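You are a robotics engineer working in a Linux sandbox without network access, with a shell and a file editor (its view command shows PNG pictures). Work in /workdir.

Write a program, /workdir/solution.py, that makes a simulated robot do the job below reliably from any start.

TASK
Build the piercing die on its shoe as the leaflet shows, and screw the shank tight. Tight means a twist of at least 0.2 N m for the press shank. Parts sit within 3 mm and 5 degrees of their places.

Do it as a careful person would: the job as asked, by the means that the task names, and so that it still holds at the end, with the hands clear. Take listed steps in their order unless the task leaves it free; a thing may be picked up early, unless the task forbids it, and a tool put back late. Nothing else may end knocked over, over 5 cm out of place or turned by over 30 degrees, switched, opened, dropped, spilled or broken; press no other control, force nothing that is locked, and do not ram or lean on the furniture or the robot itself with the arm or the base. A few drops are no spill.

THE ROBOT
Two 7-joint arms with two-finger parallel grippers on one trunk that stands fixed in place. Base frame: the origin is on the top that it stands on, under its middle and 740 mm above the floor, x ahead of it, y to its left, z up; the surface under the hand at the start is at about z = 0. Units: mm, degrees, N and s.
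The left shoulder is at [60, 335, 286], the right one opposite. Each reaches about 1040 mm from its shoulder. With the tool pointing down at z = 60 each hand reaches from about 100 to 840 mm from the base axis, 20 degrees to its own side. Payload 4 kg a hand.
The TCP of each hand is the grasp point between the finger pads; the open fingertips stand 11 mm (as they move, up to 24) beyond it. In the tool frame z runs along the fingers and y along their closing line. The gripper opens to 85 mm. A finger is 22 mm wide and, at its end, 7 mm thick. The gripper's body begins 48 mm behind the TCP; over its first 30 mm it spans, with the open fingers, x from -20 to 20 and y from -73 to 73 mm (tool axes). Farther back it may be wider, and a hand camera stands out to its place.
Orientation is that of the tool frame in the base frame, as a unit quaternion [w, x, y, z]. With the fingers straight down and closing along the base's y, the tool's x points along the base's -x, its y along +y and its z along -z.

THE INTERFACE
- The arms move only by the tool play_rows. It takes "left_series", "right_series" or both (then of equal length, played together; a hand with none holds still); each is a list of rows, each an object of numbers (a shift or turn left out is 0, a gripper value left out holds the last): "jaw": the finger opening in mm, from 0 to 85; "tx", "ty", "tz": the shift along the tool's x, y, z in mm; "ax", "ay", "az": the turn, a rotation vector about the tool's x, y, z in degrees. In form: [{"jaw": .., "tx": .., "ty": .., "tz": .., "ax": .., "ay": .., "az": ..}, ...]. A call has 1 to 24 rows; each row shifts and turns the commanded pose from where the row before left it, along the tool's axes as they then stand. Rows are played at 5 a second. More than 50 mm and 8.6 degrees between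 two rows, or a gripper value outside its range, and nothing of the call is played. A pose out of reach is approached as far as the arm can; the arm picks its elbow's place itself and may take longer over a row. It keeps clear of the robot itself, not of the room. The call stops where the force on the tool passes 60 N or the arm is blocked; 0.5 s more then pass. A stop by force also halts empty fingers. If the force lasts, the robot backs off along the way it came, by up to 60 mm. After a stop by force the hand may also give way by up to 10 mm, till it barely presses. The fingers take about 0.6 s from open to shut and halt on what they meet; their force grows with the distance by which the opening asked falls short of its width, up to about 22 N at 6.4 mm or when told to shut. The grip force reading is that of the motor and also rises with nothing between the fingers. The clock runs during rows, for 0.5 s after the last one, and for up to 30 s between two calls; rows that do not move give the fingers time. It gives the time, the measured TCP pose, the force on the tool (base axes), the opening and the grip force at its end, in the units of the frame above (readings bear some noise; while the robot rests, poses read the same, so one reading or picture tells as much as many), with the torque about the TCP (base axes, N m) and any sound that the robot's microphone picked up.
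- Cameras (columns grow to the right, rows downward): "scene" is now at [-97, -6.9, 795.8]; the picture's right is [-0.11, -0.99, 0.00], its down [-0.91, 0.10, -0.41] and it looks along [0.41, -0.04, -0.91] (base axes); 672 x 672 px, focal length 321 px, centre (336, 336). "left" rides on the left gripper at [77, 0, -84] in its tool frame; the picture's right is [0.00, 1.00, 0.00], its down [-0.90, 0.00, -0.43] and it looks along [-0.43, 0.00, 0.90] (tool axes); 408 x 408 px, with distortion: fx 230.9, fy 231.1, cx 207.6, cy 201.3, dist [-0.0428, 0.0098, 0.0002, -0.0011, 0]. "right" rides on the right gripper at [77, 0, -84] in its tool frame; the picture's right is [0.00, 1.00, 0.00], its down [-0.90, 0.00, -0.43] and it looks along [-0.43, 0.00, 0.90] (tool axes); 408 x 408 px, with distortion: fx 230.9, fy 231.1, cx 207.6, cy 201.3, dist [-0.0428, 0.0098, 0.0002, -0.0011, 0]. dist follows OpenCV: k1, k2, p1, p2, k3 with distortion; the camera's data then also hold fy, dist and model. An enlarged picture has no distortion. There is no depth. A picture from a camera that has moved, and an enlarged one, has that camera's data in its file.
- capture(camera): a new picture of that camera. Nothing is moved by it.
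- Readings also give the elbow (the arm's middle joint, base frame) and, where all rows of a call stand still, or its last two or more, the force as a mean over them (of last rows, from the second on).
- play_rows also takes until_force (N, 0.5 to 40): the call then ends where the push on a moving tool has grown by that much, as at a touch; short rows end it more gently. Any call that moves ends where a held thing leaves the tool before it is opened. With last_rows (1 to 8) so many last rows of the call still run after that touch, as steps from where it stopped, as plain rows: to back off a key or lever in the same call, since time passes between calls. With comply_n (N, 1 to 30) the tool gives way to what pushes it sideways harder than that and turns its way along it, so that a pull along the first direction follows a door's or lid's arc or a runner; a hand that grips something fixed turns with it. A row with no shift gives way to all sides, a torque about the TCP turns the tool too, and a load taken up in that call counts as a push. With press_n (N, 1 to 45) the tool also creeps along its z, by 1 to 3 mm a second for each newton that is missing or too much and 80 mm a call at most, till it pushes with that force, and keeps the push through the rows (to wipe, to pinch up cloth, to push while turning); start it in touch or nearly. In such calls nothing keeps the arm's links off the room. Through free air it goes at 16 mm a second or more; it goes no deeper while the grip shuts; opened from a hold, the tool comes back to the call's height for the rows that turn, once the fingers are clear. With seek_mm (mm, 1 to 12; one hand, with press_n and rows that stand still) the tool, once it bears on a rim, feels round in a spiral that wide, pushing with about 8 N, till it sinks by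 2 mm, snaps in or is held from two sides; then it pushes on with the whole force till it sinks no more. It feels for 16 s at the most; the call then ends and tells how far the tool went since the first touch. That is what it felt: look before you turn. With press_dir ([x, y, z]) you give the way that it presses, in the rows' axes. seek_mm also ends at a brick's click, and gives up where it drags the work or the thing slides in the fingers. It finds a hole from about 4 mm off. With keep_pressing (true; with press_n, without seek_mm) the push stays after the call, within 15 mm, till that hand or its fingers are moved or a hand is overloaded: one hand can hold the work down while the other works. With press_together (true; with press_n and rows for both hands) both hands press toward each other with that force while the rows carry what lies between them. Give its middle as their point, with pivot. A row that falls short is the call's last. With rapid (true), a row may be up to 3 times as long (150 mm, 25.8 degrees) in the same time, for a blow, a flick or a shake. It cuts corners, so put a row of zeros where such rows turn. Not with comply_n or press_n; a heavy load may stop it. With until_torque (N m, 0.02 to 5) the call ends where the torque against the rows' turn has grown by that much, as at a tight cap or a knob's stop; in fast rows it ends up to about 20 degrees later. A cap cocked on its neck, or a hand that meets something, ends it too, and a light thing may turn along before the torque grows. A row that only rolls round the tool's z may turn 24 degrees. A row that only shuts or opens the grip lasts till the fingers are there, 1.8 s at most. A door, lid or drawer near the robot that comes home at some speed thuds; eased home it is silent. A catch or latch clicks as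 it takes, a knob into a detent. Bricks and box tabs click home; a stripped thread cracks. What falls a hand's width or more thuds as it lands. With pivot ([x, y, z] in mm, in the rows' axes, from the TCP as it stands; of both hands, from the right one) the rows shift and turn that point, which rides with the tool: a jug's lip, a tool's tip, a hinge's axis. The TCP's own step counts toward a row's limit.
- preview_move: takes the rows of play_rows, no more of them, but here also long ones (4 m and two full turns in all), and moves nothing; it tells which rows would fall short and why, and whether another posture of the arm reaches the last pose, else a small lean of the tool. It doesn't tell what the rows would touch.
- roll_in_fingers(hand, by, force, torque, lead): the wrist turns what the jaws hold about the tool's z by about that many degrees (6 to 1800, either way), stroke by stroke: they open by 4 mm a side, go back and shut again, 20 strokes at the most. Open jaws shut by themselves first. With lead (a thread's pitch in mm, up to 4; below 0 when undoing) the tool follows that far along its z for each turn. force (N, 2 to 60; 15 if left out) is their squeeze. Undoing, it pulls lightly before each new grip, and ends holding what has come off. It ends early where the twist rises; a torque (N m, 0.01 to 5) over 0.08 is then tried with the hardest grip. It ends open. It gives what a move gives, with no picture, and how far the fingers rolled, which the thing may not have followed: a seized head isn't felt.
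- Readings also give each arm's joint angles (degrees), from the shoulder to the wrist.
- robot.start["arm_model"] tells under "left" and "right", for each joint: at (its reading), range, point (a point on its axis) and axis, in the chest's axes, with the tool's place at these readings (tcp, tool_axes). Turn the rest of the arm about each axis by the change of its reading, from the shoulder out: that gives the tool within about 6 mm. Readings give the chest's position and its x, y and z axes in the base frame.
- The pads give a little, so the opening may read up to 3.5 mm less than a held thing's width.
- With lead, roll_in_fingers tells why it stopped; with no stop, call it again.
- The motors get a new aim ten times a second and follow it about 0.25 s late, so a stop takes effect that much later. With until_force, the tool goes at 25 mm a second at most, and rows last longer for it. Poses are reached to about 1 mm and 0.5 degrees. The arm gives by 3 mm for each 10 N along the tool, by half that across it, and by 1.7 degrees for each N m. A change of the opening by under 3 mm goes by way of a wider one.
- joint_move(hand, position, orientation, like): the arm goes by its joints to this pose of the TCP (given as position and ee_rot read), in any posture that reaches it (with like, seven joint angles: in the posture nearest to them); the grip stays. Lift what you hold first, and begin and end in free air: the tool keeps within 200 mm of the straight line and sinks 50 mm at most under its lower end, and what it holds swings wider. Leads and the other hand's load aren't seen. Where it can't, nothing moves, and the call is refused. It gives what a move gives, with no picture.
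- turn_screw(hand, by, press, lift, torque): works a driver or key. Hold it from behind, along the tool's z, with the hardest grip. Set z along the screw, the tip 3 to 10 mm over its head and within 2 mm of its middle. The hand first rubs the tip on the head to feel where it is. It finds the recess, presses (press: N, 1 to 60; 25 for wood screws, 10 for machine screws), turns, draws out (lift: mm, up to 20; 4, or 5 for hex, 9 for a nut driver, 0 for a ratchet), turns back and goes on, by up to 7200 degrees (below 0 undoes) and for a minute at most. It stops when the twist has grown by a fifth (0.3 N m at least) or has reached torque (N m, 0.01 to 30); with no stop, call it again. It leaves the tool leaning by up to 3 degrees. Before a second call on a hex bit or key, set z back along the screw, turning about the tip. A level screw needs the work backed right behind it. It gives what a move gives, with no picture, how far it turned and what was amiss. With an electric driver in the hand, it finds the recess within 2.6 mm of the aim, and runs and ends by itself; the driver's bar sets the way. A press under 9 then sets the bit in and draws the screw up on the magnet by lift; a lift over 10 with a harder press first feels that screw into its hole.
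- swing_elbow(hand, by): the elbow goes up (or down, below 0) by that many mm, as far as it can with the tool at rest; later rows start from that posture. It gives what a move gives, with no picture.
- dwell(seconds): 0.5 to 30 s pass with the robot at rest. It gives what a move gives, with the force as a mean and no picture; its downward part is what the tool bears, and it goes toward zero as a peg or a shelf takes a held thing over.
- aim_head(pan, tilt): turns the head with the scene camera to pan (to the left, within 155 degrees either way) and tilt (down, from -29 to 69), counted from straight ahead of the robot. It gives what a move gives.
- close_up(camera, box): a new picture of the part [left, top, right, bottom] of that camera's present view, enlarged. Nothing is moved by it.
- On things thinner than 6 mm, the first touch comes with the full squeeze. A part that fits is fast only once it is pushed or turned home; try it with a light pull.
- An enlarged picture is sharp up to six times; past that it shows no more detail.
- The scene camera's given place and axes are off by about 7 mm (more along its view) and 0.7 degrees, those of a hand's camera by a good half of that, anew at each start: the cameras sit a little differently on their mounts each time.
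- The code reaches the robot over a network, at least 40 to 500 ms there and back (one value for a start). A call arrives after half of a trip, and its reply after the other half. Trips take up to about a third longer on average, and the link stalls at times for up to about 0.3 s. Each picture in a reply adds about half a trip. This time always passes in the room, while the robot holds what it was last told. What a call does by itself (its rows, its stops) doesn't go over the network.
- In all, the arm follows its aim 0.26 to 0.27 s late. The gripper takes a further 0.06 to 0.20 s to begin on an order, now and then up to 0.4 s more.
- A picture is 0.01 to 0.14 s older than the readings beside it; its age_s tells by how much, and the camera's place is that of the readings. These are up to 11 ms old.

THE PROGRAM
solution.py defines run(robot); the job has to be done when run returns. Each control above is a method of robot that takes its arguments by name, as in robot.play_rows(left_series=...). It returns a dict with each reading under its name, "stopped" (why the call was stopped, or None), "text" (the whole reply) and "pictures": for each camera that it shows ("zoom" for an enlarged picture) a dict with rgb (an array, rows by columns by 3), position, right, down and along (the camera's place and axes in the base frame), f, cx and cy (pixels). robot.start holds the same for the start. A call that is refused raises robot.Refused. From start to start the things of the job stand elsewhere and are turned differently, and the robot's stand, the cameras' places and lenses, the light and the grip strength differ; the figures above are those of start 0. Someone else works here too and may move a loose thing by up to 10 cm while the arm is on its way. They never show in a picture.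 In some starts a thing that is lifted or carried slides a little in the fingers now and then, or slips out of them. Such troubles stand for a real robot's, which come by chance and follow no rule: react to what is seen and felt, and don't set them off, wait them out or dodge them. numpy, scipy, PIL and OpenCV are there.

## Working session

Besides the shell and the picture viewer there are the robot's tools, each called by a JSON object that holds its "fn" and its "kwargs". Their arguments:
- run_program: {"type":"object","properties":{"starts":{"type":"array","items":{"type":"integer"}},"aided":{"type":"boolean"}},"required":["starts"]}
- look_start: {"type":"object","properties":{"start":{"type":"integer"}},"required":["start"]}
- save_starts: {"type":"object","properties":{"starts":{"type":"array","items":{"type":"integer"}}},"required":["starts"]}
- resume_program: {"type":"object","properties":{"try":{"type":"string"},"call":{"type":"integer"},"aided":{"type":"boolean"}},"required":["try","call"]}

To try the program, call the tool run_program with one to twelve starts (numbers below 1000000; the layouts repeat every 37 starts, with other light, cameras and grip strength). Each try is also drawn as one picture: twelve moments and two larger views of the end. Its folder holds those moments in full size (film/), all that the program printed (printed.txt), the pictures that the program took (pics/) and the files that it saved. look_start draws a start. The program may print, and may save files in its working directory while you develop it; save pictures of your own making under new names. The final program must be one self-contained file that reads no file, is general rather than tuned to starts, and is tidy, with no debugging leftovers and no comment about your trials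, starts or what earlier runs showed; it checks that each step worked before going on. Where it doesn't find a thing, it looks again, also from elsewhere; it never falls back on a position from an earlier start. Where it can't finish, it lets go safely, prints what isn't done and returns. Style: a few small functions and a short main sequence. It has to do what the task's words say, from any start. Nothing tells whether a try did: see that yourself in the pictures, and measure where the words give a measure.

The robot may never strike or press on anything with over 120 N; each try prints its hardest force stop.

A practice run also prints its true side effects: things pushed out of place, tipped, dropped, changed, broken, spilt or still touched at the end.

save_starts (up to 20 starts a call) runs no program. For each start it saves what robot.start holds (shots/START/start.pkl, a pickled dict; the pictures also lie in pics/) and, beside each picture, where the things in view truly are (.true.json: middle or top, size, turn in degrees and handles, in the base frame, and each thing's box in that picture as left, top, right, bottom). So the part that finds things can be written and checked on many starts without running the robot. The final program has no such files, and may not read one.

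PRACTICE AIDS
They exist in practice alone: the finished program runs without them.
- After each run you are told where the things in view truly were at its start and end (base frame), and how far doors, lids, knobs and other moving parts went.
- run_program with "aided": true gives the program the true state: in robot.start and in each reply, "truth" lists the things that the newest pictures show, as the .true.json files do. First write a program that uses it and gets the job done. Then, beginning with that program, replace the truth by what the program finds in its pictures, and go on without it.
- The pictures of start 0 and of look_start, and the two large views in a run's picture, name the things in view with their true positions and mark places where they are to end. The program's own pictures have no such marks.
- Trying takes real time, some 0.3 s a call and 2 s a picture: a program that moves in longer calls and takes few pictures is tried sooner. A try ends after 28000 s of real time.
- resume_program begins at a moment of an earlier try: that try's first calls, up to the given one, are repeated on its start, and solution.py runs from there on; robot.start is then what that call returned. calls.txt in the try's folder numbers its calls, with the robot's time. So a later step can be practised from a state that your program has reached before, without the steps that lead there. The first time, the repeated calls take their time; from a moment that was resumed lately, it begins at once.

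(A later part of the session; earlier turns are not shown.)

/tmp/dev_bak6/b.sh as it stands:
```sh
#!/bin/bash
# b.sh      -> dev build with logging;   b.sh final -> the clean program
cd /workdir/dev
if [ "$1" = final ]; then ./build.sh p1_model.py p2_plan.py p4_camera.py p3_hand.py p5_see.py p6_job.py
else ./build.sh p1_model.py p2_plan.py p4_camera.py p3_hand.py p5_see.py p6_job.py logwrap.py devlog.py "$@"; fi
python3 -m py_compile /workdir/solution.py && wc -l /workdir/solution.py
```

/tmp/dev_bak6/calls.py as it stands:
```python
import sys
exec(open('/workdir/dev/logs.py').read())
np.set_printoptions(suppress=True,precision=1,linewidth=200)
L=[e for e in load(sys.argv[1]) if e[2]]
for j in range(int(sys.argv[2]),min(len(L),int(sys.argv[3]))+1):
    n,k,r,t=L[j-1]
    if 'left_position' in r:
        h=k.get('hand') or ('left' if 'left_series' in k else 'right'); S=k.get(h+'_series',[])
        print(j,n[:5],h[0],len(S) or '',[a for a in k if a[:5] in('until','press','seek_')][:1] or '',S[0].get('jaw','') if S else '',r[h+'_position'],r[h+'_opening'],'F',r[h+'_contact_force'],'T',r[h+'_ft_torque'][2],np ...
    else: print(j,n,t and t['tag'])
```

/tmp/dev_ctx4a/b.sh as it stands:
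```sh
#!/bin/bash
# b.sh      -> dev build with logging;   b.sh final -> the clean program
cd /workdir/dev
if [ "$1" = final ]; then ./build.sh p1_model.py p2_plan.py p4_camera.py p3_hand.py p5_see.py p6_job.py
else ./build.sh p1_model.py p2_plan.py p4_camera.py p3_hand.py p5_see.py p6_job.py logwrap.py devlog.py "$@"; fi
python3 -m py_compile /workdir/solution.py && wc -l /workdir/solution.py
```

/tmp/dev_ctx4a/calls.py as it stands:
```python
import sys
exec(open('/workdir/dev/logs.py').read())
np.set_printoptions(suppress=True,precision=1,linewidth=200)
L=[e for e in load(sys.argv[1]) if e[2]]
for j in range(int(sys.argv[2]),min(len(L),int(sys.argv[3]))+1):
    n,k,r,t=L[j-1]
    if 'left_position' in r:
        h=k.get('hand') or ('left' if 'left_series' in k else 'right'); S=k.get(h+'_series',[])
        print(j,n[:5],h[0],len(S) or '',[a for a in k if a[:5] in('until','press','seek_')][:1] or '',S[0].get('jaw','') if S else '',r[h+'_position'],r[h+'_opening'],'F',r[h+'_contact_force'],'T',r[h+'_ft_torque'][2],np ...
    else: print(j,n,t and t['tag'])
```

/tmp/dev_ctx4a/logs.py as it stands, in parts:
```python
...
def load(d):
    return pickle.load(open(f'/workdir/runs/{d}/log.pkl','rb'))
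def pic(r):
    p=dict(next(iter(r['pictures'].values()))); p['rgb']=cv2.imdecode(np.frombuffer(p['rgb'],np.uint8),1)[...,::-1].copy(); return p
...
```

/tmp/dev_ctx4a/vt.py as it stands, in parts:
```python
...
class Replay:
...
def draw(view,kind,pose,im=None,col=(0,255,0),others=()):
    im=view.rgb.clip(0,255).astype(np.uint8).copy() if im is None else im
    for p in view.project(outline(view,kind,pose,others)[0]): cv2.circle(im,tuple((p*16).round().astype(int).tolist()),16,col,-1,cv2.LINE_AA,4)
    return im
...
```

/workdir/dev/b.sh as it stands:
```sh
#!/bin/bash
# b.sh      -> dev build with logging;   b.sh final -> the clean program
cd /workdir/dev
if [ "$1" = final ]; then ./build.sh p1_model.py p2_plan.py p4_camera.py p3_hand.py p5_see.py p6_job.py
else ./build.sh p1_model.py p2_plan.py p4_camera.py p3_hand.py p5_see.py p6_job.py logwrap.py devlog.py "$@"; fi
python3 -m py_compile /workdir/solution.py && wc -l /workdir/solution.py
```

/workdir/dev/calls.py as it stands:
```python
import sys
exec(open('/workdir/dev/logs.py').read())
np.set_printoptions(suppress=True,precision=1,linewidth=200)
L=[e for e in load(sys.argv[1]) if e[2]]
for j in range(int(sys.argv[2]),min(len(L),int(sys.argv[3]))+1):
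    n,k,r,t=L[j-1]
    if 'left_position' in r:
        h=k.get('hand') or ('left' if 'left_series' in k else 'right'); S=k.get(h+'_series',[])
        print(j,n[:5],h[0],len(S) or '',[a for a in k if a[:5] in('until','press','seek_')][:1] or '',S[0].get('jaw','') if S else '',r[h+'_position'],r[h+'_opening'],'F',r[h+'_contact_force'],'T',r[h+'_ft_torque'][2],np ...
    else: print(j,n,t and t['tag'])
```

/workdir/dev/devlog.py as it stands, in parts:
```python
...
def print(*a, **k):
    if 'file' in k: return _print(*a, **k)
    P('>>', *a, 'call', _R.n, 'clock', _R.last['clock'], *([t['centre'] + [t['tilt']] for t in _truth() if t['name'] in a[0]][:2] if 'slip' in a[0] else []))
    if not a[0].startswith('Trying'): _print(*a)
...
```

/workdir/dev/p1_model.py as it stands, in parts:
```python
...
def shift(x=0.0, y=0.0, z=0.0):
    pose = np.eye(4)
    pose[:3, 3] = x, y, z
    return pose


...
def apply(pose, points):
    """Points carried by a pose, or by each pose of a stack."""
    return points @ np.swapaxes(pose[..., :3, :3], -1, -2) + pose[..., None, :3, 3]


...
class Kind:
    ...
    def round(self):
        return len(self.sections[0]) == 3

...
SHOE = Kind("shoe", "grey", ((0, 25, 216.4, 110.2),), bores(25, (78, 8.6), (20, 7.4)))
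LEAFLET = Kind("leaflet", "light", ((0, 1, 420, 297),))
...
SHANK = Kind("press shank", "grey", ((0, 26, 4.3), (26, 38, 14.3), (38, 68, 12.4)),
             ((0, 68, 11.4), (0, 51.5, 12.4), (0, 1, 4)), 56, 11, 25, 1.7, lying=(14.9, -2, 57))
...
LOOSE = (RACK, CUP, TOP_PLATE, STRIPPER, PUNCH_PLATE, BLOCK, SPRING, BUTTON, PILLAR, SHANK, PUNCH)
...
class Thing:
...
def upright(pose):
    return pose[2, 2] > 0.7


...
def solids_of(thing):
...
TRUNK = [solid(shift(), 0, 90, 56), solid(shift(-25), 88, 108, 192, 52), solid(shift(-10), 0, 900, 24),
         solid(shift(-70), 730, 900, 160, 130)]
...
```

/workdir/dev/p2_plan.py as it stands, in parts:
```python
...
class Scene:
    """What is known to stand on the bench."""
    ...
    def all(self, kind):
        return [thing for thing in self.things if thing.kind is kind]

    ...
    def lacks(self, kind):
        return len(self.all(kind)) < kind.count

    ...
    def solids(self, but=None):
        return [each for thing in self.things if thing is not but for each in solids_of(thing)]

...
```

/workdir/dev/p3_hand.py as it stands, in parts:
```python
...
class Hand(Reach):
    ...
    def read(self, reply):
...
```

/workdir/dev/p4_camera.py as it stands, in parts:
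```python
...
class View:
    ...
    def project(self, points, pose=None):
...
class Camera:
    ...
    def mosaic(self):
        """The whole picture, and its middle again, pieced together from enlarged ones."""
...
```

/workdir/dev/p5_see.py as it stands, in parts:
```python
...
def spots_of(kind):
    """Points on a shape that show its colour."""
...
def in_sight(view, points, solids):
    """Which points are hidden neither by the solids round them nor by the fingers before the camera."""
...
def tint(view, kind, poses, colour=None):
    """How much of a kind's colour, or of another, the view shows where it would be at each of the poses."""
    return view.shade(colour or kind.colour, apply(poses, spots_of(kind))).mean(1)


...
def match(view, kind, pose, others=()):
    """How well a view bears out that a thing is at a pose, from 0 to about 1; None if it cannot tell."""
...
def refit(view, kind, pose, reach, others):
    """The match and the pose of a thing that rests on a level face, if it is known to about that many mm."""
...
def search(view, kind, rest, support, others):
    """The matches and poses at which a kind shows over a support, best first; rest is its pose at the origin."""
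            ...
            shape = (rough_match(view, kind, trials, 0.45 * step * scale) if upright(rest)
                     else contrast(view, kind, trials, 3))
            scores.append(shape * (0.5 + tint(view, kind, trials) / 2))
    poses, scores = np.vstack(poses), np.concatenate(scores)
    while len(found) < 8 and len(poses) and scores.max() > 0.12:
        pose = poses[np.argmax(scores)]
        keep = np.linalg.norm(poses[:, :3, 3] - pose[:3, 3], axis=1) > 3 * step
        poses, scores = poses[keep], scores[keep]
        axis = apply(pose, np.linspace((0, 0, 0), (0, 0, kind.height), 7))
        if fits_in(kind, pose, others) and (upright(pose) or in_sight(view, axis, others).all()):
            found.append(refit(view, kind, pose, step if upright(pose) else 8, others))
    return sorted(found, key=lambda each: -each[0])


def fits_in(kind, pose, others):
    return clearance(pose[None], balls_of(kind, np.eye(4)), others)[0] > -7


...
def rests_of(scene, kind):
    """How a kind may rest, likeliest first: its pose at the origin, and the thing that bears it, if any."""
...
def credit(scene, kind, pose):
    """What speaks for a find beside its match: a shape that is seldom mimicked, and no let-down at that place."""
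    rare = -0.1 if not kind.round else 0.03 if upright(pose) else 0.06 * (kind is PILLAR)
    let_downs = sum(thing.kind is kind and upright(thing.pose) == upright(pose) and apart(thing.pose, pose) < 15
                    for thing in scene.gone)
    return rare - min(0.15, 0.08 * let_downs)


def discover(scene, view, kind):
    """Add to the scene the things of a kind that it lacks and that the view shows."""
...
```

{"fn": "run_program", "kwargs": {"starts": [60,61,59,51,54,55], "aided": true}}

```text
start 60: the program ran to its end; ended at 1132 s after 533 calls; force stops 0; side effects: none; picture: runs/023_start60/film.png
truly, at the start (base frame, mm): guide pillar middle [374.0, 310.0, 74.0], turned -96.0 degrees; die button middle [250.0, 126.0, 8.0], turned -7.0 degrees; die spring middle [144.0, -228.0, 25.0], turned 164.0 degrees; round punch middle [170.0, 88.0, 29.0], turned -33.0 degrees; guide pillar middle [369.0, 265.0, 74.0], turned -96.0 degrees; die button middle [224.0, 408.0, 8.0], turned -155.0 degrees; round punch middle [274.0, 324.0, 29.0], turned -153.0 degrees; die block middle [190.0, 333.0, 8.0], turned 0.0 degrees; stripper bridge middle [171.0, 219.0, 7.0], turned 32.0 degrees; punch plate middle [168.0, -72.0, 8.0], turned 95.0 degrees; top plate middle [255.0, -303.0, 8.0], turned -106.0 degrees; press shank middle [393.0, -127.0, 34.0], turned -134.0 degrees; leaflet middle [528.0, -24.0, 133.0], turned -90.0 degrees; pillar holder middle [367.0, 251.0, 17.0], turned -96.0 degrees; shank holder middle [375.0, -300.0, 17.0], turned -90.0 degrees
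truly, at the end (base frame, mm): guide pillar middle [290.0, -118.0, 66.0], turned -97.0 degrees; die button middle [290.0, -20.0, 33.0], turned -20.0 degrees; guide pillar middle [290.0, 38.0, 66.0], turned -170.0 degrees; die spring middle [290.0, -118.0, 55.0], turned -56.0 degrees; round punch middle [290.0, -60.0, 78.0], turned -150.0 degrees; die block middle [290.0, -40.0, 33.0], turned 90.0 degrees; stripper bridge middle [290.0, -40.0, 48.0], turned -90.0 degrees; punch plate middle [290.0, -40.0, 88.0], turned 90.0 degrees; top plate middle [290.0, -40.0, 104.0], turned -90.0 degrees; press shank middle [290.0, -40.0, 120.0], turned -131.0 degrees; leaflet middle [528.0, -24.0, 133.0], turned -90.0 degrees; shank holder middle [375.0, -300.0, 17.0], turned -90.0 degrees; pillar holder middle [367.0, 251.0, 17.0], turned -96.0 degrees
The die is built and its shank is tight.

start 61: the program ran to its end; ended at 748 s after 439 calls; force stops 0; side effects: none; picture: runs/023_start61/film.png
truly, at the start (base frame, mm): guide pillar middle [191.0, 180.0, 74.0], turned -42.0 degrees; die button middle [53.0, 87.0, 8.0], turned 41.0 degrees; die spring middle [530.0, -131.0, 25.0], turned -44.0 degrees; round punch middle [386.0, -20.0, 29.0], turned 114.0 degrees; guide pillar middle [224.0, 150.0, 74.0], turned -42.0 degrees; die button middle [117.0, -14.0, 8.0], turned 19.0 degrees; die spring middle [153.0, -69.0, 25.0], turned 75.0 degrees; round punch middle [98.0, 260.0, 29.0], turned 58.0 degrees; die block middle [66.0, -185.0, 8.0], turned 67.0 degrees; stripper bridge middle [-1.0, 165.0, 7.0], turned 12.0 degrees; punch plate middle [288.0, -390.0, 8.0], turned 21.0 degrees; top plate middle [518.0, -343.0, 8.0], turned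 -20.0 degrees; press shank middle [404.0, -244.0, 34.0], turned -174.0 degrees; leaflet middle [505.0, 95.0, 133.0], turned -45.0 degrees; pillar holder middle [235.0, 140.0, 17.0], turned -42.0 degrees; shank holder middle [583.0, -194.0, 17.0], turned -45.0 degrees
truly, at the end (base frame, mm): guide pillar middle [394.0, -126.0, 66.0], turned -102.0 degrees; die spring middle [395.0, -126.0, 55.0], turned -12.0 degrees; round punch middle [325.0, -57.0, 78.0], turned 118.0 degrees; guide pillar middle [284.0, -15.0, 66.0], turned -42.0 degrees; die block middle [339.0, -71.0, 33.0], turned -45.0 degrees; stripper bridge middle [339.0, -71.0, 48.0], turned -45.0 degrees; punch plate middle [339.0, -71.0, 88.0], turned 135.0 degrees; top plate middle [339.0, -71.0, 104.0], turned -45.0 degrees; press shank middle [339.0, -71.0, 120.0], turned -142.0 degrees; leaflet middle [505.0, 95.0, 133.0], turned -45.0 degrees; pillar holder middle [235.0, 140.0, 17.0], turned -42.0 degrees; shank holder middle [583.0, -194.0, 17.0], turned -45.0 degrees
The die is built and its shank is tight.

start 59: the program ran to its end; ended at 1068 s after 481 calls; force stops 0; side effects: none; picture: runs/023_start59/film.png
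truly, at the start (base frame, mm): guide pillar middle [217.0, 35.0, 74.0], turned 10.0 degrees; die button middle [641.0, 183.0, 8.0], turned -104.0 degrees; die spring middle [518.0, -64.0, 25.0], turned -46.0 degrees; round punch middle [218.0, 171.0, 29.0], turned 60.0 degrees; guide pillar middle [262.0, 44.0, 74.0], turned 10.0 degrees; die button middle [439.0, 42.0, 8.0], turned -160.0 degrees; die spring middle [703.0, -53.0, 25.0], turned 153.0 degrees; round punch middle [463.0, -11.0, 29.0], turned -8.0 degrees; die block middle [576.0, -186.0, 8.0], turned -138.0 degrees; stripper bridge middle [431.0, -92.0, 7.0], turned -5.0 degrees; punch plate middle [944.0, 29.0, 8.0], turned -38.0 degrees; top plate middle [786.0, -42.0, 8.0], turned 77.0 degrees; press shank middle [675.0, 29.0, 34.0], turned 125.0 degrees; leaflet middle [568.0, 321.0, 133.0], turned 2.0 degrees; pillar holder middle [276.0, 46.0, 17.0], turned 10.0 degrees
truly, at the end (base frame, mm): guide pillar middle [512.0, 90.0, 66.0], turned 74.0 degrees; die button middle [610.0, 90.0, 33.0], turned -15.0 degrees; die spring middle [512.0, 90.0, 55.0], turned -45.0 degrees; round punch middle [570.0, 90.0, 78.0], turned 147.0 degrees; guide pillar middle [668.0, 89.0, 66.0], turned -5.0 degrees; die button middle [570.0, 89.0, 33.0], turned -78.0 degrees; die spring middle [668.0, 90.0, 55.0], turned 145.0 degrees; round punch middle [610.0, 90.0, 78.0], turned 6.0 degrees; die block middle [590.0, 90.0, 33.0], turned 180.0 degrees; stripper bridge middle [590.0, 90.0, 48.0], turned 0.0 degrees; punch plate middle [590.0, 90.0, 88.0], turned 0.0 degrees; top plate middle [590.0, 90.0, 104.0], turned 0.0 degrees; press shank middle [590.0, 90.0, 120.0], turned 128.0 degrees; leaflet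 middle [568.0, 321.0, 133.0], turned 2.0 degrees; shank holder middle [850.0, 175.0, 17.0], turned 0.0 degrees; pillar holder middle [276.0, 46.0, 17.0], turned 10.0 degrees
The die is built and its shank is tight.

start 51: the program ran to its end; ended at 1332 s after 640 calls; force stops 0; side effects: none; picture: runs/023_start51/film.png
truly, at the start (base frame, mm): guide pillar middle [207.0, 111.0, 74.0], turned -20.0 degrees; die button middle [658.0, 1.0, 8.0], turned 52.0 degrees; die spring middle [771.0, 5.0, 25.0], turned 174.0 degrees; round punch middle [509.0, -53.0, 29.0], turned 62.0 degrees; guide pillar middle [249.0, 95.0, 74.0], turned -20.0 degrees; die button middle [821.0, -13.0, 8.0], turned 54.0 degrees; die spring middle [642.0, 189.0, 25.0], turned -122.0 degrees; round punch middle [460.0, -58.0, 29.0], turned 23.0 degrees; die block middle [561.0, -171.0, 8.0], turned 35.0 degrees; stripper bridge middle [345.0, -64.0, 7.0], turned -151.0 degrees; punch plate middle [859.0, -172.0, 8.0], turned -59.0 degrees; top plate middle [972.0, 146.0, 8.0], turned -108.0 degrees; press shank middle [755.0, 172.0, 34.0], turned -17.0 degrees; leaflet middle [590.0, 324.0, 133.0], turned 0.0 degrees; pillar holder middle [263.0, 90.0, 17.0], turned -20.0 degrees
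truly, at the end (base frame, mm): guide pillar middle [512.0, 90.0, 66.0], turned -80.0 degrees; die spring middle [512.0, 89.0, 55.0], turned 149.0 degrees; round punch middle [610.0, 90.0, 78.0], turned 102.0 degrees; guide pillar middle [668.0, 90.0, 66.0], turned 118.0 degrees; die spring middle [669.0, 90.0, 55.0], turned -153.0 degrees; round punch middle [570.0, 90.0, 78.0], turned 79.0 degrees; die block middle [590.0, 90.0, 33.0], turned 0.0 degrees; stripper bridge middle [590.0, 90.0, 48.0], turned 180.0 degrees; punch plate middle [590.0, 90.0, 88.0], turned 0.0 degrees; top plate middle [590.0, 90.0, 104.0], turned 180.0 degrees; press shank middle [590.0, 90.0, 120.0], turned -78.0 degrees; leaflet middle [590.0, 324.0, 133.0], turned 0.0 degrees; shank holder middle [850.0, 175.0, 17.0], turned 0.0 degrees; pillar holder middle [263.0, 90.0, 17.0], turned -20.0 degrees
The die is built and its shank is tight.

start 54: the program ran to its end; ended at 826 s after 457 calls; force stops 0; side effects: none; picture: runs/023_start54/film.png
truly, at the start (base frame, mm): guide pillar middle [193.0, 118.0, 74.0], turned 3.0 degrees; die button middle [773.0, 122.0, 8.0], turned 99.0 degrees; die spring middle [474.0, 171.0, 25.0], turned -87.0 degrees; round punch middle [454.0, -115.0, 29.0], turned 145.0 degrees; guide pillar middle [238.0, 121.0, 74.0], turned 3.0 degrees; die button middle [681.0, -26.0, 8.0], turned -178.0 degrees; die spring middle [817.0, -27.0, 25.0], turned -44.0 degrees; round punch middle [376.0, 73.0, 29.0], turned 24.0 degrees; die block middle [565.0, -23.0, 8.0], turned -156.0 degrees; stripper bridge middle [237.0, -83.0, 7.0], turned -88.0 degrees; punch plate middle [763.0, -173.0, 8.0], turned -58.0 degrees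; top plate middle [907.0, 87.0, 8.0], turned 0.0 degrees; press shank middle [706.0, 48.0, 34.0], turned 63.0 degrees; pillar holder middle [253.0, 121.0, 17.0], turned 3.0 degrees; leaflet middle [575.0, 322.0, 133.0], turned -1.0 degrees
truly, at the end (base frame, mm): guide pillar middle [512.0, 90.0, 66.0], turned -57.0 degrees; die button middle [570.0, 90.0, 33.0], turned 115.0 degrees; die spring middle [512.0, 90.0, 55.0], turned -90.0 degrees; round punch middle [570.0, 90.0, 78.0], turned 122.0 degrees; guide pillar middle [668.0, 90.0, 66.0], turned 106.0 degrees; die button middle [610.0, 90.0, 33.0], turned -174.0 degrees; die spring middle [668.0, 90.0, 55.0], turned -46.0 degrees; round punch middle [610.0, 90.0, 78.0], turned 32.0 degrees; die block middle [590.0, 90.0, 33.0], turned 180.0 degrees; stripper bridge middle [590.0, 90.0, 48.0], turned 0.0 degrees; punch plate middle [590.0, 90.0, 88.0], turned 0.0 degrees; top plate middle [590.0, 90.0, 104.0], turned 0.0 degrees; press shank middle [590.0, 90.0, 120.0], turned 65.0 degrees; leaflet middle [575.0, 322.0, 133.0], turned -1.0 degrees; shank holder middle [850.0, 175.0, 17.0], turned 0.0 degrees; pillar holder middle [253.0, 121.0, 17.0], turned 3.0 degrees
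The die is built and its shank is tight.

start 55: the program ran to its end; ended at 848 s after 500 calls; force stops 0; side effects: none; picture: runs/023_start55/film.png
truly, at the start (base frame, mm): guide pillar middle [287.0, 315.0, 74.0], turned -83.0 degrees; die button middle [99.0, -192.0, 8.0], turned 59.0 degrees; die spring middle [313.0, -215.0, 25.0], turned 139.0 degrees; round punch middle [401.0, 71.0, 29.0], turned -91.0 degrees; guide pillar middle [293.0, 270.0, 74.0], turned -83.0 degrees; die button middle [204.0, 336.0, 8.0], turned 65.0 degrees; die spring middle [190.0, 96.0, 25.0], turned -157.0 degrees; round punch middle [432.0, 108.0, 29.0], turned 169.0 degrees; die block middle [530.0, 359.0, 8.0], turned -75.0 degrees; stripper bridge middle [335.0, 464.0, 7.0], turned 1.0 degrees; punch plate middle [225.0, -283.0, 8.0], turned -97.0 degrees; top plate middle [439.0, -370.0, 8.0], turned -155.0 degrees; press shank middle [392.0, -203.0, 34.0], turned 8.0 degrees; leaflet middle [572.0, 34.0, 133.0], turned -88.0 degrees; shank holder middle [425.0, -250.0, 17.0], turned -90.0 degrees; pillar holder middle [294.0, 255.0, 17.0], turned -83.0 degrees
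truly, at the end (base frame, mm): guide pillar middle [340.0, -68.0, 66.0], turned -83.0 degrees; die spring middle [339.0, -68.0, 55.0], turned 135.0 degrees; guide pillar middle [340.0, 88.0, 66.0], turned -128.0 degrees; die spring middle [340.0, 88.0, 55.0], turned -122.0 degrees; die block middle [340.0, 10.0, 33.0], turned -90.0 degrees; stripper bridge middle [340.0, 10.0, 48.0], turned -90.0 degrees; punch plate middle [340.0, 10.0, 88.0], turned -90.0 degrees; top plate middle [340.0, 10.0, 104.0], turned -90.0 degrees; press shank middle [340.0, 10.0, 120.0], turned -4.0 degrees; leaflet middle [572.0, 34.0, 133.0], turned -88.0 degrees; pillar holder middle [294.0, 255.0, 17.0], turned -83.0 degrees; shank holder middle [425.0, -250.0, 17.0], turned -90.0 degrees
The die is built and its shank is tight.
```

```bash
cd /workdir; for s in 60 61 59 51 54 55; do echo "== $s"; grep -v "^plan.* c[0-9] " runs/023_start$s/out.txt | cut -c1-190; done
```

```text
== 60
ready shoe [290.1 -40.5] yaw 90.0 [  2.7   4.5 -10.4  -0.7   0.6  -0.3] [-0.6 -4.1 -5.  -0.   0.1 -0.5] [ 0.8  1.7  6.5 -0.2  0.2 -0.2] clock 94.2
FIND die block call 47
   OFF press shank [ 554.4 -234.4    0. ] [ 161.4 -107.4    0. ] call 55
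  found; lacks ['die spring'] call 55 clock 106.8
plan die block l c13 [196. 332.  26.] lean -30  call 60
   stop 83 play_rows stopped in row 2 (left hand): it sank and bears again, or is held from two sides; the commanded pose is now th
   seek 83 ['the left tool went since the first touch: [0.0, 2.9, -30.4]', 'stopped in row 2 (left hand): it sank and bears again, or is held from two sides; the commanded pose is now the me
   held m 0.25 moved [ 0.2 -0.3 -1.4] tilt 1.8 err [ 0.  -0.4  1.1] 4 call 201
   held m 0.59 moved [ 0.3 -0.   1. ] tilt 0.3 err [-1.1 -2.1  0.5] 0 call 293
FIND die spring call 302
   OFF press shank [ 551.9 -233.8    0. ] [ 158.9 -106.8    0. ] call 310
   NEW die spring [85.9 -4.4  0. ] up err [-0.1 -0.4  0. ] 0 call 328
  found; lacks [] call 328 clock 589.3
plan die spring r c13 [90. -5. 50.] lean -20  call 333
   locate 8 punch plate m 0.8 err [ 0.2 -1.7 -0. ] call 367
>> Trying again: no hand can get at the press shank. call 475 clock 824.8
FIND press shank call 475
   NEW press shank [ 392.8 -127.1    0. ] up err [-0.2 -0.1  0. ] 0 call 489
  found; lacks [] call 489 clock 876.6
   seated m 0.62 err [ 0.1 -1.5  1. ] 0 call 518
   stop 527 roll_in_fingers the twist at the wrist rose to the torque asked for
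   pushed press shank 0.0
>> The die is built and its shank is tight. call 532 clock 1130.2
== 61
ready shoe [339.3 -70.4] yaw 135.0 [10.3  9.1 -6.3  0.5  0.   0.8] [-1.8 -3.1 -1.3 -0.1 -0.4 -0.6] [-1.7  1.   2.1 -0.2  0.3 -0.2] clock 73.8
FIND die block call 45
  found; lacks [] call 53 clock 84.2
   seek 166 ['the right tool went since the first touch: [-0.1, -0.2, -2.5]']
   locate 4 guide pillar m 0.58 err [-0.6  0.5  0. ] call 184
   locate 4 guide pillar m 0.56 err [-0.6  0.7  0. ] call 212
plan round punch r c11 [101. 255.  65.] lean -30  call 348
   held m 0.86 moved [-0.1 -0.  -3.8] tilt 0.1 err [ 0.1 -0.1  1.5] 1 call 391
   locate 4 press shank m 0.59 err [-0.1 -2.3  0. ] call 412
   held m 0.46 moved [-0.1  0.1  1. ] tilt 0.1 err [ 0.3 -1.7  0.5] 1 call 416
   held m 0.59 moved [-0.1 -0.   0.4] tilt 0.0 err [ 1.6 -0.7  1.6] 1 call 419
   stop 436 roll_in_fingers the twist at the wrist rose to the torque asked for
>> The die is built and its shank is tight. call 438 clock 746.5
== 59
ready shoe [589.9  89.6] yaw -0.0 [ 3.9 -3.4 -1.3  0.1 -0.1 -0.1] [ 1.2 -3.2 -0.1  0.3 -0.2 -0.1] [ 2.5 -4.1 -4.6 -0.2  0.5 -0.2] clock 93.0
FIND die block call 45
  found; lacks [] call 54 clock 107.1
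   held m 0.84 moved [-0.1 -0.1  1. ] tilt 0.2 err [ 1.8 -0.3  1.9] 0 call 134
   OFF press shank [677.8  21.9   0. ] [ 2.8 -7.1  0. ] call 232
plan punch plate l c28 [920.  47.  24.] lean 50 STAGE [ 430. -130.    0.] call 294
   stop 307 play_rows stopped in row 3 (left hand): the arm was blocked; the commanded pose is now the measured one
>> Trying again: the left hand was held up on its way. call 307 clock 571.0
   stop 308 play_rows stopped in row 4 (left hand): the arm was blocked; the commanded pose is now the measured one
   held m 0.87 moved [-0.2  0.1 -4. ] tilt 2.1 err [-0.1 -0.2 -0.9] 3 call 313
plan top plate r c12 [784. -53.  24.] lean 50  call 413
   locate 8 press shank m 0.59 err [-0.1  0.7  0. ] call 447
   seated m 0.45 err [-0.1 -0.4  1. ] 0 call 467
   stop 478 roll_in_fingers the twist at the wrist rose to the torque asked for
>> The die is built and its shank is tight. call 480 clock 1065.4
== 51
ready shoe [590.   89.4] yaw 0.0 [ 3.8 -2.8 -0.7 -0.5  0.4 -0.1] [ 0.4  0.1 -0.4 -0.2 -0.2 -0.4] [ 2.3  1.6 -3.1 -0.2  0.2 -0.1] clock 79.4
FIND die block call 45
  found; lacks [] call 54 clock 92.6
   locate 4 guide pillar m 0.59 err [-0.5  0.4  0. ] call 214
>> Trying again: the guide pillar slipped out of the fingers. call 217 clock 332.2 [207.0, 111.0, 74.0, 0] [249.0, 95.0, 74.0, 0]
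FIND guide pillar call 218
   NEW guide pillar [248.5  94.3  13. ] up err [-0.5 -0.7  0. ] 0 call 228
  found; lacks [] call 228 clock 340.8
   locate 4 guide pillar m 0.56 err [-0.2  0.3  0. ] call 243
   stop 339 play_rows stopped in row 6 (left hand): the held thing left the tool; the commanded pose is now the measured one
>> Trying again: the die spring slipped out of the fingers. call 340 clock 527.5 [772.0, 4.0, 25.0, 0] [669.0, 90.0, 55.0, 0]
FIND die spring call 340
   NEW die spring [758.3   2.9  13. ] lying 0 err [ 11.3  -1.  -12. ] 0 call 349
  found; lacks [] call 349 clock 534.9
   GONE die spring [758.3   2.9  13. ] err [ 11.3  -1.  -12. ] call 353
   NEW die spring [771.1   3.1   0. ] up err [-0.9 -0.9  0. ] 0 call 353
>> Trying again: the die spring is not where it was. call 353 clock 575.0
>> Trying again: the die spring is not where it was. call 360 clock 587.8
FIND die spring call 361
   NEW die spring [688.7 -25.7  13. ] lying -2 err [ 12.7  -1.5 -12. ] 0 call 370
  found; lacks [] call 370 clock 596.1
   GONE die spring [688.7 -25.7  13. ] err [ 12.7  -1.5 -12. ] call 374
   NEW die spring [701.  -25.5   0. ] up err [-0.  -0.5  0. ] 0 call 374
>> Trying again: the die spring is not where it was. call 374 clock 636.6
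   dragged err [ 7.2 22.   0. ] yaw 153 -47.0
   GONE punch plate [ 738.2 -141.     0. ] err [ 8.2 22.   0. ] call 422
   NEW punch plate [ 729.5 -163.9    0. ] up err [-0.5 -0.9  0. ] 0 call 422
>> Trying again: the punch plate is not where it was. call 422 clock 758.7
   dragged err [0.5 1.1 0. ] yaw 65 -111.0
   dragged err [  5.2 -11.9   0. ] yaw 47 -122.0
   stop 558 play_rows stopped in row 6 (right hand): the held thing left the tool; the commanded pose is now the measured one
>> Trying again: the top plate slipped out of the fingers. call 559 clock 1032.9 [795.0, -68.0, 8.0, 0]
FIND top plate call 559
   NEW top plate [794.6 -69.6   0. ] up err [-0.4 -1.6  0. ] 0 call 568
  found; lacks [] call 568 clock 1038.8
   held m 0.83 moved [-0.  -0.1 -4.7] tilt 0.6 err [ 0.2 -1.   0.9] 2 call 591
   seated m 0.45 err [-0.   0.4  1. ] 0 call 630
   stop 637 roll_in_fingers the twist at the wrist rose to the torque asked for
>> The die is built and its shank is tight. call 639 clock 1330.3
== 54
ready shoe [590.1  89.7] yaw -0.0 [ -1.3  -6.8 -13.1  -1.2  -0.1  -0.2] [ 1.2 -0.3 -8.9  0.2 -0.2 -0.2] [-2.9 -4.1 -2.4 -0.1 -0.2 -0.1] clock 67.3
FIND die block call 45
  found; lacks [] call 54 clock 78.1
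   OFF guide pillar [238.8 115.5  13. ] [ 0.8 -5.5  0. ] call 146
   dragged err [-8.4  8.4  0. ] yaw 33 30.0
plan press shank r c11 [706.  43.  69.] lean -20  call 419
   stop 454 roll_in_fingers the twist at the wrist rose to the torque asked for
>> The die is built and its shank is tight. call 456 clock 824.8
== 55
ready shoe [340.3  10.2] yaw 89.9 [  8.8  -7.4 -13.8   0.2   0.1  -0.1] [ 0.2 -3.   0.  -0.3  0.5  0.2] [-5.6 -4.  -9.4  0.2 -0.   0.2] clock 75.9
FIND die block call 45
  found; lacks [] call 53 clock 86.8
>> Trying again: the die button is not where it was. call 123 clock 202.6
FIND die button call 124
   NEW die button [155.1 378.    0. ] up err [1.1 2.  0. ] 0 call 133
  found; lacks [] call 133 clock 209.9
   OFF pillar holder [303.2 257.7   0. ] [ 9.2  2.7 -0.5] call 136
plan die button l c10 [163. 381.  29.] lean -40 STAGE [210. -20.   0.] call 138
   locate 4 die button m 0.75 err [2.5 1.9 0. ] call 146
   held m 0.75 moved [-0.1  0.1 -0.1] tilt 0.3 err [ 2.   1.6 -0.5] 0 call 150
   held m 0.79 moved [0.1 0.1 0.5] tilt 0.1 err [ 1.9 -0.9 -0.2] 0 call 155
   seated m 0.87 err [0.4 1.2 0. ] 0 call 308
   held m 0.88 moved [ 0.  -0.3 -6. ] tilt 0.3 err [ 0.4  0.2 -0.9] 0 call 358
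   locate 4 round punch m -1 err [ 0.4  0.1 -0.5] call 380
   held m 0.62 moved [-0.1  0.3 -3.7] tilt 0.0 err [0.8 0.2 0.1] 1 call 413
   stop 494 roll_in_fingers the twist at the wrist rose to the torque asked for
   pushed press shank 0.2
>> The die is built and its shank is tight. call 499 clock 847.2
```

```bash
cd /workdir && export OMP_NUM_THREADS=1; python3 dev/calls.py 023_start59 300 313 j | cut -c1-260; cat > /tmp/s1.py <<'E'
exec(open('/workdir/dev/vt.py').read())
K={k.name:k for k in LOOSE+(SHOE,LEAFLET)}
L=[e for e in load('023_start60') if e[2]]
E=[e for e in L[45:58] if e[2]['pictures']]; tag=E[0][3]
c=Camera(Replay([pic(e[2]) for e in E[:7]]),'scene'); c.fix=tag['fix']; w,v=c.mosaic()
sc=Scene(); sc.things=[Thing(K[n],p,s) for n,p,s in tag['things']]; sc.bench=tag['bench']
for k in LOOSE[:-2]: discover(sc,v,k)
im=v.rgb.copy()
f=search(v,SHANK,shift(),sc.bench,sc.solids()+TRUNK)
print([(round(float(m),2),p[:3,3].round()) for m,p in f]); draw(v,SHANK,f[0][1],im); draw(v,SHANK,shift(393,-127),im,(255,0,0))
print(match(v,SHANK,shift(393,-127),sc.solids()),refit(v,SHANK,shift(393,-127),3,sc.solids())[0], tint(v,SHANK,shift(393,-127)[None]))
x,y=v.project(np.array([460,-170,30.])).astype(int); cv2.imwrite('/tmp/m.png',np.hstack([a[y-250:y+250,x-250:x+250,::-1] for a in (v.rgb,im)]))
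E
python3 /tmp/s1.py
```

```text
300 play_ l 1   [919.2, 47.1, 23.5] 72.4 F [-1.1, 0.1, -0.4] T -0.04 [  8  78 -13  41 -37  20  63] 
301 play_ l 1   [919.0, 46.9, 23.2] 72.4 F [0.9, 1.2, 0.4] T 0.01 [  8  78 -13  41 -37  20  63] 
302 play_ l 1   [920.0, 47.6, 23.9] 72.4 F [0.7, 0.1, -0.4] T -0.01 [  8  78 -12  41 -37  21  62] 
303 close_up last
304 play_ l 1  0.0 [919.8, 48.0, 23.4] 54.2 F [-0.8, -0.1, -0.7] T 0.01 [  8  78 -12  41 -37  21  62] 
305 play_ l 4   [912.7, 48.5, 28.6] 54.2 F [0.3, 0.1, -3.5] T 0.01 [  9  77 -10  42 -36  23  59] 
306 play_ l 3   [913.4, 48.6, 31.0] 54.2 F [-0.6, 0.3, -4.2] T -0.02 [  9  77 -10  42 -36  23  59] 
307 play_ l 3   [916.9, 48.8, 41.3] 54.2 F [0.5, 0.2, -3.4] T -0.04 [  8  76 -11  42 -36  22  60] stopped in row 3 (left hand): the arm was blocked
308 play_ l 4   [894.2, 53.1, 65.8] 54.2 F [-0.2, -0.3, -5.0] T 0.02 [ 10  72  -5  41 -32  33  48] stopped in row 4 (left hand): the arm was blocked
309 joint l    [716.8, -42.1, 166.1] 54.2 F [0.3, 1.0, -4.3] T 0.01 [26 52 -3 57 -5 47 -3] 
310 joint l    [564.9, -72.8, 156.7] 54.2 F [-0.7, -0.4, -4.5] T 0.01 [ 49  44   0  75  29  51 -65] 
311 joint l    [398.2, -130.6, 183.2] 54.2 F [0.1, -0.2, -4.0] T 0.01 [  78   38    1  100   67   54 -126] 
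312 play_ l 5   [399.6, -130.3, 45.4] 54.2 F [0.3, 1.0, -4.0] T 0.04 [  81   54    6  101   78   45 -147] 
313 close_up heldTraceback (most recent call last):
  File "/tmp/s1.py", line 5, in <module>
    c=Camera(Replay([pic(e[2]) for e in E[:7]]),'scene'); c.fix=tag['fix']; w,v=c.mosaic()
                                                                ~~~^^^^^^^
KeyError: 'fix'
```

View /tmp/m.png

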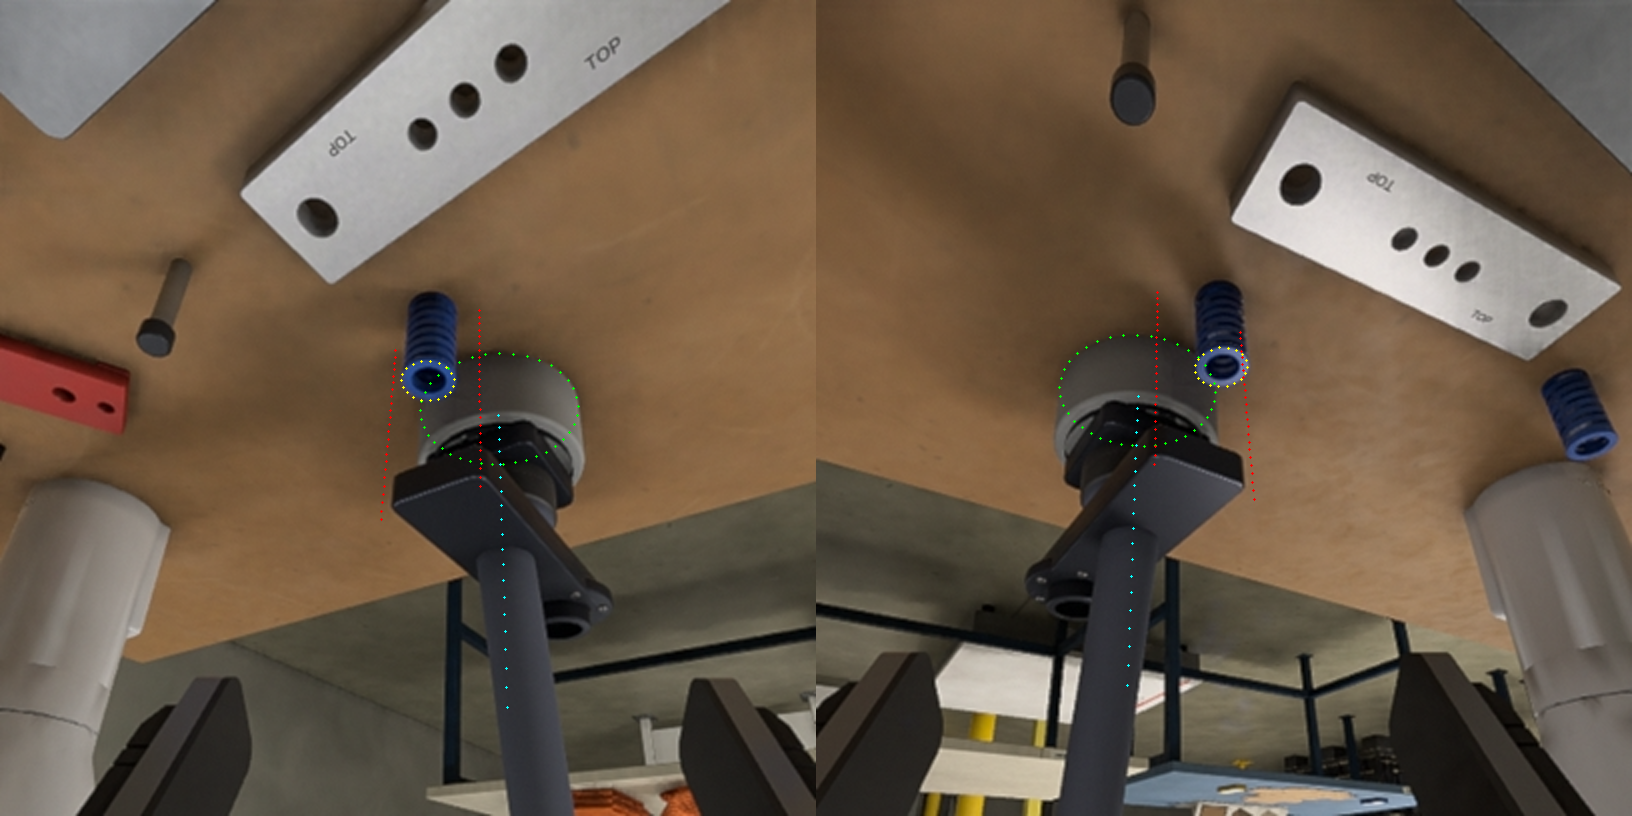

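```bash
cd /workdir && export OMP_NUM_THREADS=1; sed -i "s/E=\[e for e in L\[45:58\] if e\[2\]\['pictures'\]\]/E=[e for e in L if e[2]['pictures'] and e[3] and e[3]['tag']=='find']/" /tmp/s1.py; python3 /tmp/s1.py
```

```text
[(0.58, array([ 554., -234.,    0.])), (0.58, array([ 393., -127.,    0.])), (0.32, array([ 383., -124.,    0.])), (0.25, array([ 371., -122.,    0.])), (0.23, array([  18., -314.,    0.])), (0.2, array([ 16., 315.,   0.])), (0.0, array([ 606., -132.,    0.])), (0.0, array([606.,  63.,   0.]))]
0.6015029524532448 0.5824643474072009 [1.]
```

View /tmp/m.png

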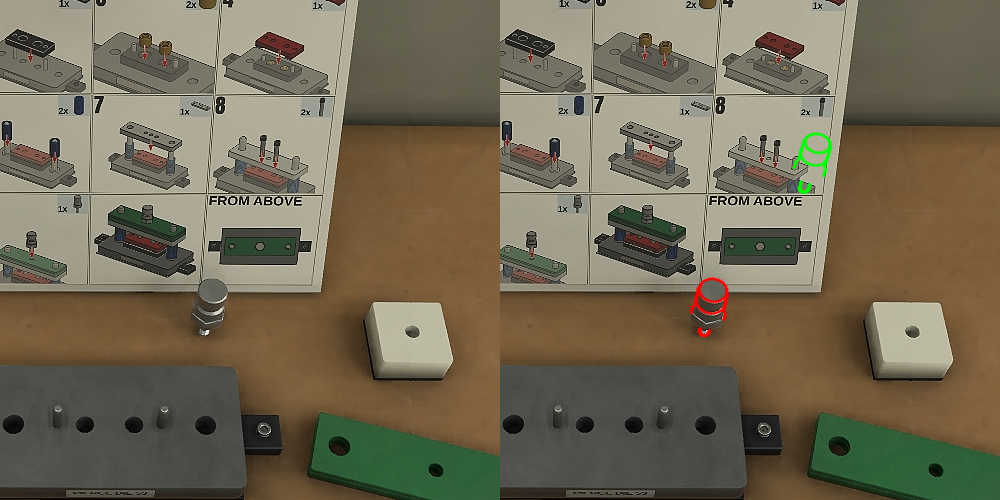

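```bash
cd /workdir && export OMP_NUM_THREADS=1; python3 - <<'E'
def sub(f,a,b):
    s=open(f).read(); assert s.count(a)==1,(f,a,s.count(a)); open(f,'w').write(s.replace(a,b))
sub('dev/p5_see.py','''        axis = apply(pose, np.linspace((0, 0, 0), (0, 0, kind.height), 7))
        if fits_in(kind, pose, others) and (upright(pose) or in_sight(view, axis, others).all()):
''','''        marks, share = (spots_of(kind), 0.5) if upright(pose) else (np.linspace((0, 0, 0), (0, 0, kind.height), 7), 1)
        if fits_in(kind, pose, others) and in_sight(view, apply(pose, marks), others).mean() >= share:
''')
E
python3 /tmp/s1.py; cat > /tmp/s2.py <<'E'
exec(open('/workdir/dev/vt.py').read())
import glob,os
K={k.name:k for k in LOOSE+(SHOE,LEAFLET)}; S={k.name:([],[]) for k in LOOSE}
for d in sorted(glob.glob('/workdir/runs/0[12][3579]_start*')):
    d=os.path.basename(d)
    if d<'015' or not os.path.exists(f'/workdir/runs/{d}/log.pkl'): continue
    L=[e for e in load(d) if e[2]]; E=[e for e in L if e[2]['pictures'] and e[3] and e[3]['tag']=='find'][:7]
    if len(E)<7 or 'bench' not in E[0][3]: continue
    tag=E[0][3]; T={(t['name'],tuple(np.round(t['centre']))):t for e in E for t in e[2].get('truth',[])}.values()
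    c=Camera(Replay([pic(e[2]) for e in E]),'scene'); c.fix=tag['fix']; w,v=c.mosaic()
    sc=Scene(); sc.things=[Thing(K[n],p,s) for n,p,s in tag['things']]; sc.bench=tag['bench']; bad=[]
    for k in LOOSE:
        rest,b=next(rests_of(sc,k)); f=search(v,k,rest,solids_of(b)[0] if b else sc.bench,sc.solids(but=b)+TRUNK); ts=[np.array(t['centre'][:2]) for t in T if t['name']==k.name]
        for t in ts: S[k.name][0].append(max([m for m,p in f if np.linalg.norm(p[:2,3]-t)<10]+[0]))
        S[k.name][1].append(max([m for m,p in f if min([np.linalg.norm(p[:2,3]-t) for t in ts]+[99])>22]+[0]))
        discover(sc,v,k)
    print(d,[k.name for k in LOOSE if sc.lacks(k)],flush=True)
np.set_printoptions(precision=2)
for n,(a,b) in S.items(): print(n,'true',np.sort(a)[:7],'med %.2f'%np.median(a),'false',np.sort(b)[-5:])
E
timeout 560 python3 /tmp/s2.py
```

```text
[(0.58, array([ 393., -127.,    0.])), (0.32, array([ 383., -124.,    0.])), (0.26, array([  74., -504.,    0.])), (0.25, array([ 371., -122.,    0.])), (0.23, array([446., -12.,   0.])), (0.23, array([  18., -314.,    0.])), (0.2, array([ 16., 315.,   0.])), (0.07, array([416., 345.,   0.]))]
0.6015029524532448 0.5824643474072009 [1.]
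015_start39 []
015_start48 []
015_start50 []
015_start51 []
015_start54 []
017_start37 []
017_start41 []
017_start43 []
017_start44 []
017_start45 []
017_start49 ['guide pillar']
019_start47 []
019_start48 []
019_start50 []
019_start56 []
023_start51 []
023_start54 []
023_start55 []
023_start59 []
Still running in the background as job /tmp/bash_jobs.1000/66d5e9588807 (pid 4484).
```

```bash
cd /workdir && export OMP_NUM_THREADS=1; sed -i 's/        discover(sc,v,k)/        [sc.things.append(Thing(k,p)) for m,p in f if m+credit(sc,k,p)>SEEN and sc.lacks(k) and fits_in(k,p,sc.solids(but=b))]/' /tmp/s2.py; timeout 570 python3 /tmp/s2.py | grep -v '\[\]$'
```

```text
017_start49 ['guide pillar']
023_start60 ['die spring']
pillar holder true [] med nan false [0.9  0.91 0.92 0.92 0.93]
shank holder true [] med nan false [0.92 0.92 0.92 0.93 0.96]
top plate true [0.83 0.84 0.85 0.86 0.87 0.87 0.88] med 0.89 false [0.39 0.39 0.4  0.4  0.41]
stripper bridge true [0.82 0.83 0.86 0.87 0.87 0.87 0.87] med 0.88 false [0.37 0.38 0.4  0.4  0.43]
punch plate true [0.75 0.79 0.87 0.88 0.88 0.88 0.88] med 0.91 false [0.32 0.32 0.32 0.54 0.55]
die block true [0.76 0.79 0.84 0.85 0.85 0.87 0.88] med 0.90 false [0.3  0.31 0.33 0.34 0.37]
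die spring true [0.   0.79 0.81 0.83 0.86 0.87 0.88] med 0.90 false [0.33 0.34 0.35 0.38 0.38]
die button true [0.64 0.65 0.81 0.81 0.83 0.83 0.83] med 0.87 false [0 0 0 0 0]
guide pillar true [0.4  0.49 0.64 0.64 0.65 0.66 0.67] med 0.70 false [0.3  0.31 0.31 0.31 0.32]
press shank true [0.58 0.6  0.61 0.61 0.62 0.63 0.64] med 0.67 false [0.31 0.31 0.32 0.34 0.35]
round punch true [0.7  0.72 0.72 0.73 0.74 0.74 0.75] med 0.80 false [0.31 0.31 0.33 0.33 0.35]
numpy/_core/fromnumeric.py:3860: RuntimeWarning: Mean of empty slice.
  return _methods._mean(a, axis=axis, dtype=dtype,
numpy/_core/_methods.py:144: RuntimeWarning: invalid value encountered in scalar divide
  ret = ret.dtype.type(ret / rcount)
```

```bash
cd /workdir && sed -i 's/else 0.03 if upright(pose) else 0.06/else 0.07 if upright(pose) else 0.06/' dev/p5_see.py && dev/b.sh
```

```text
1617 /workdir/solution.py
```

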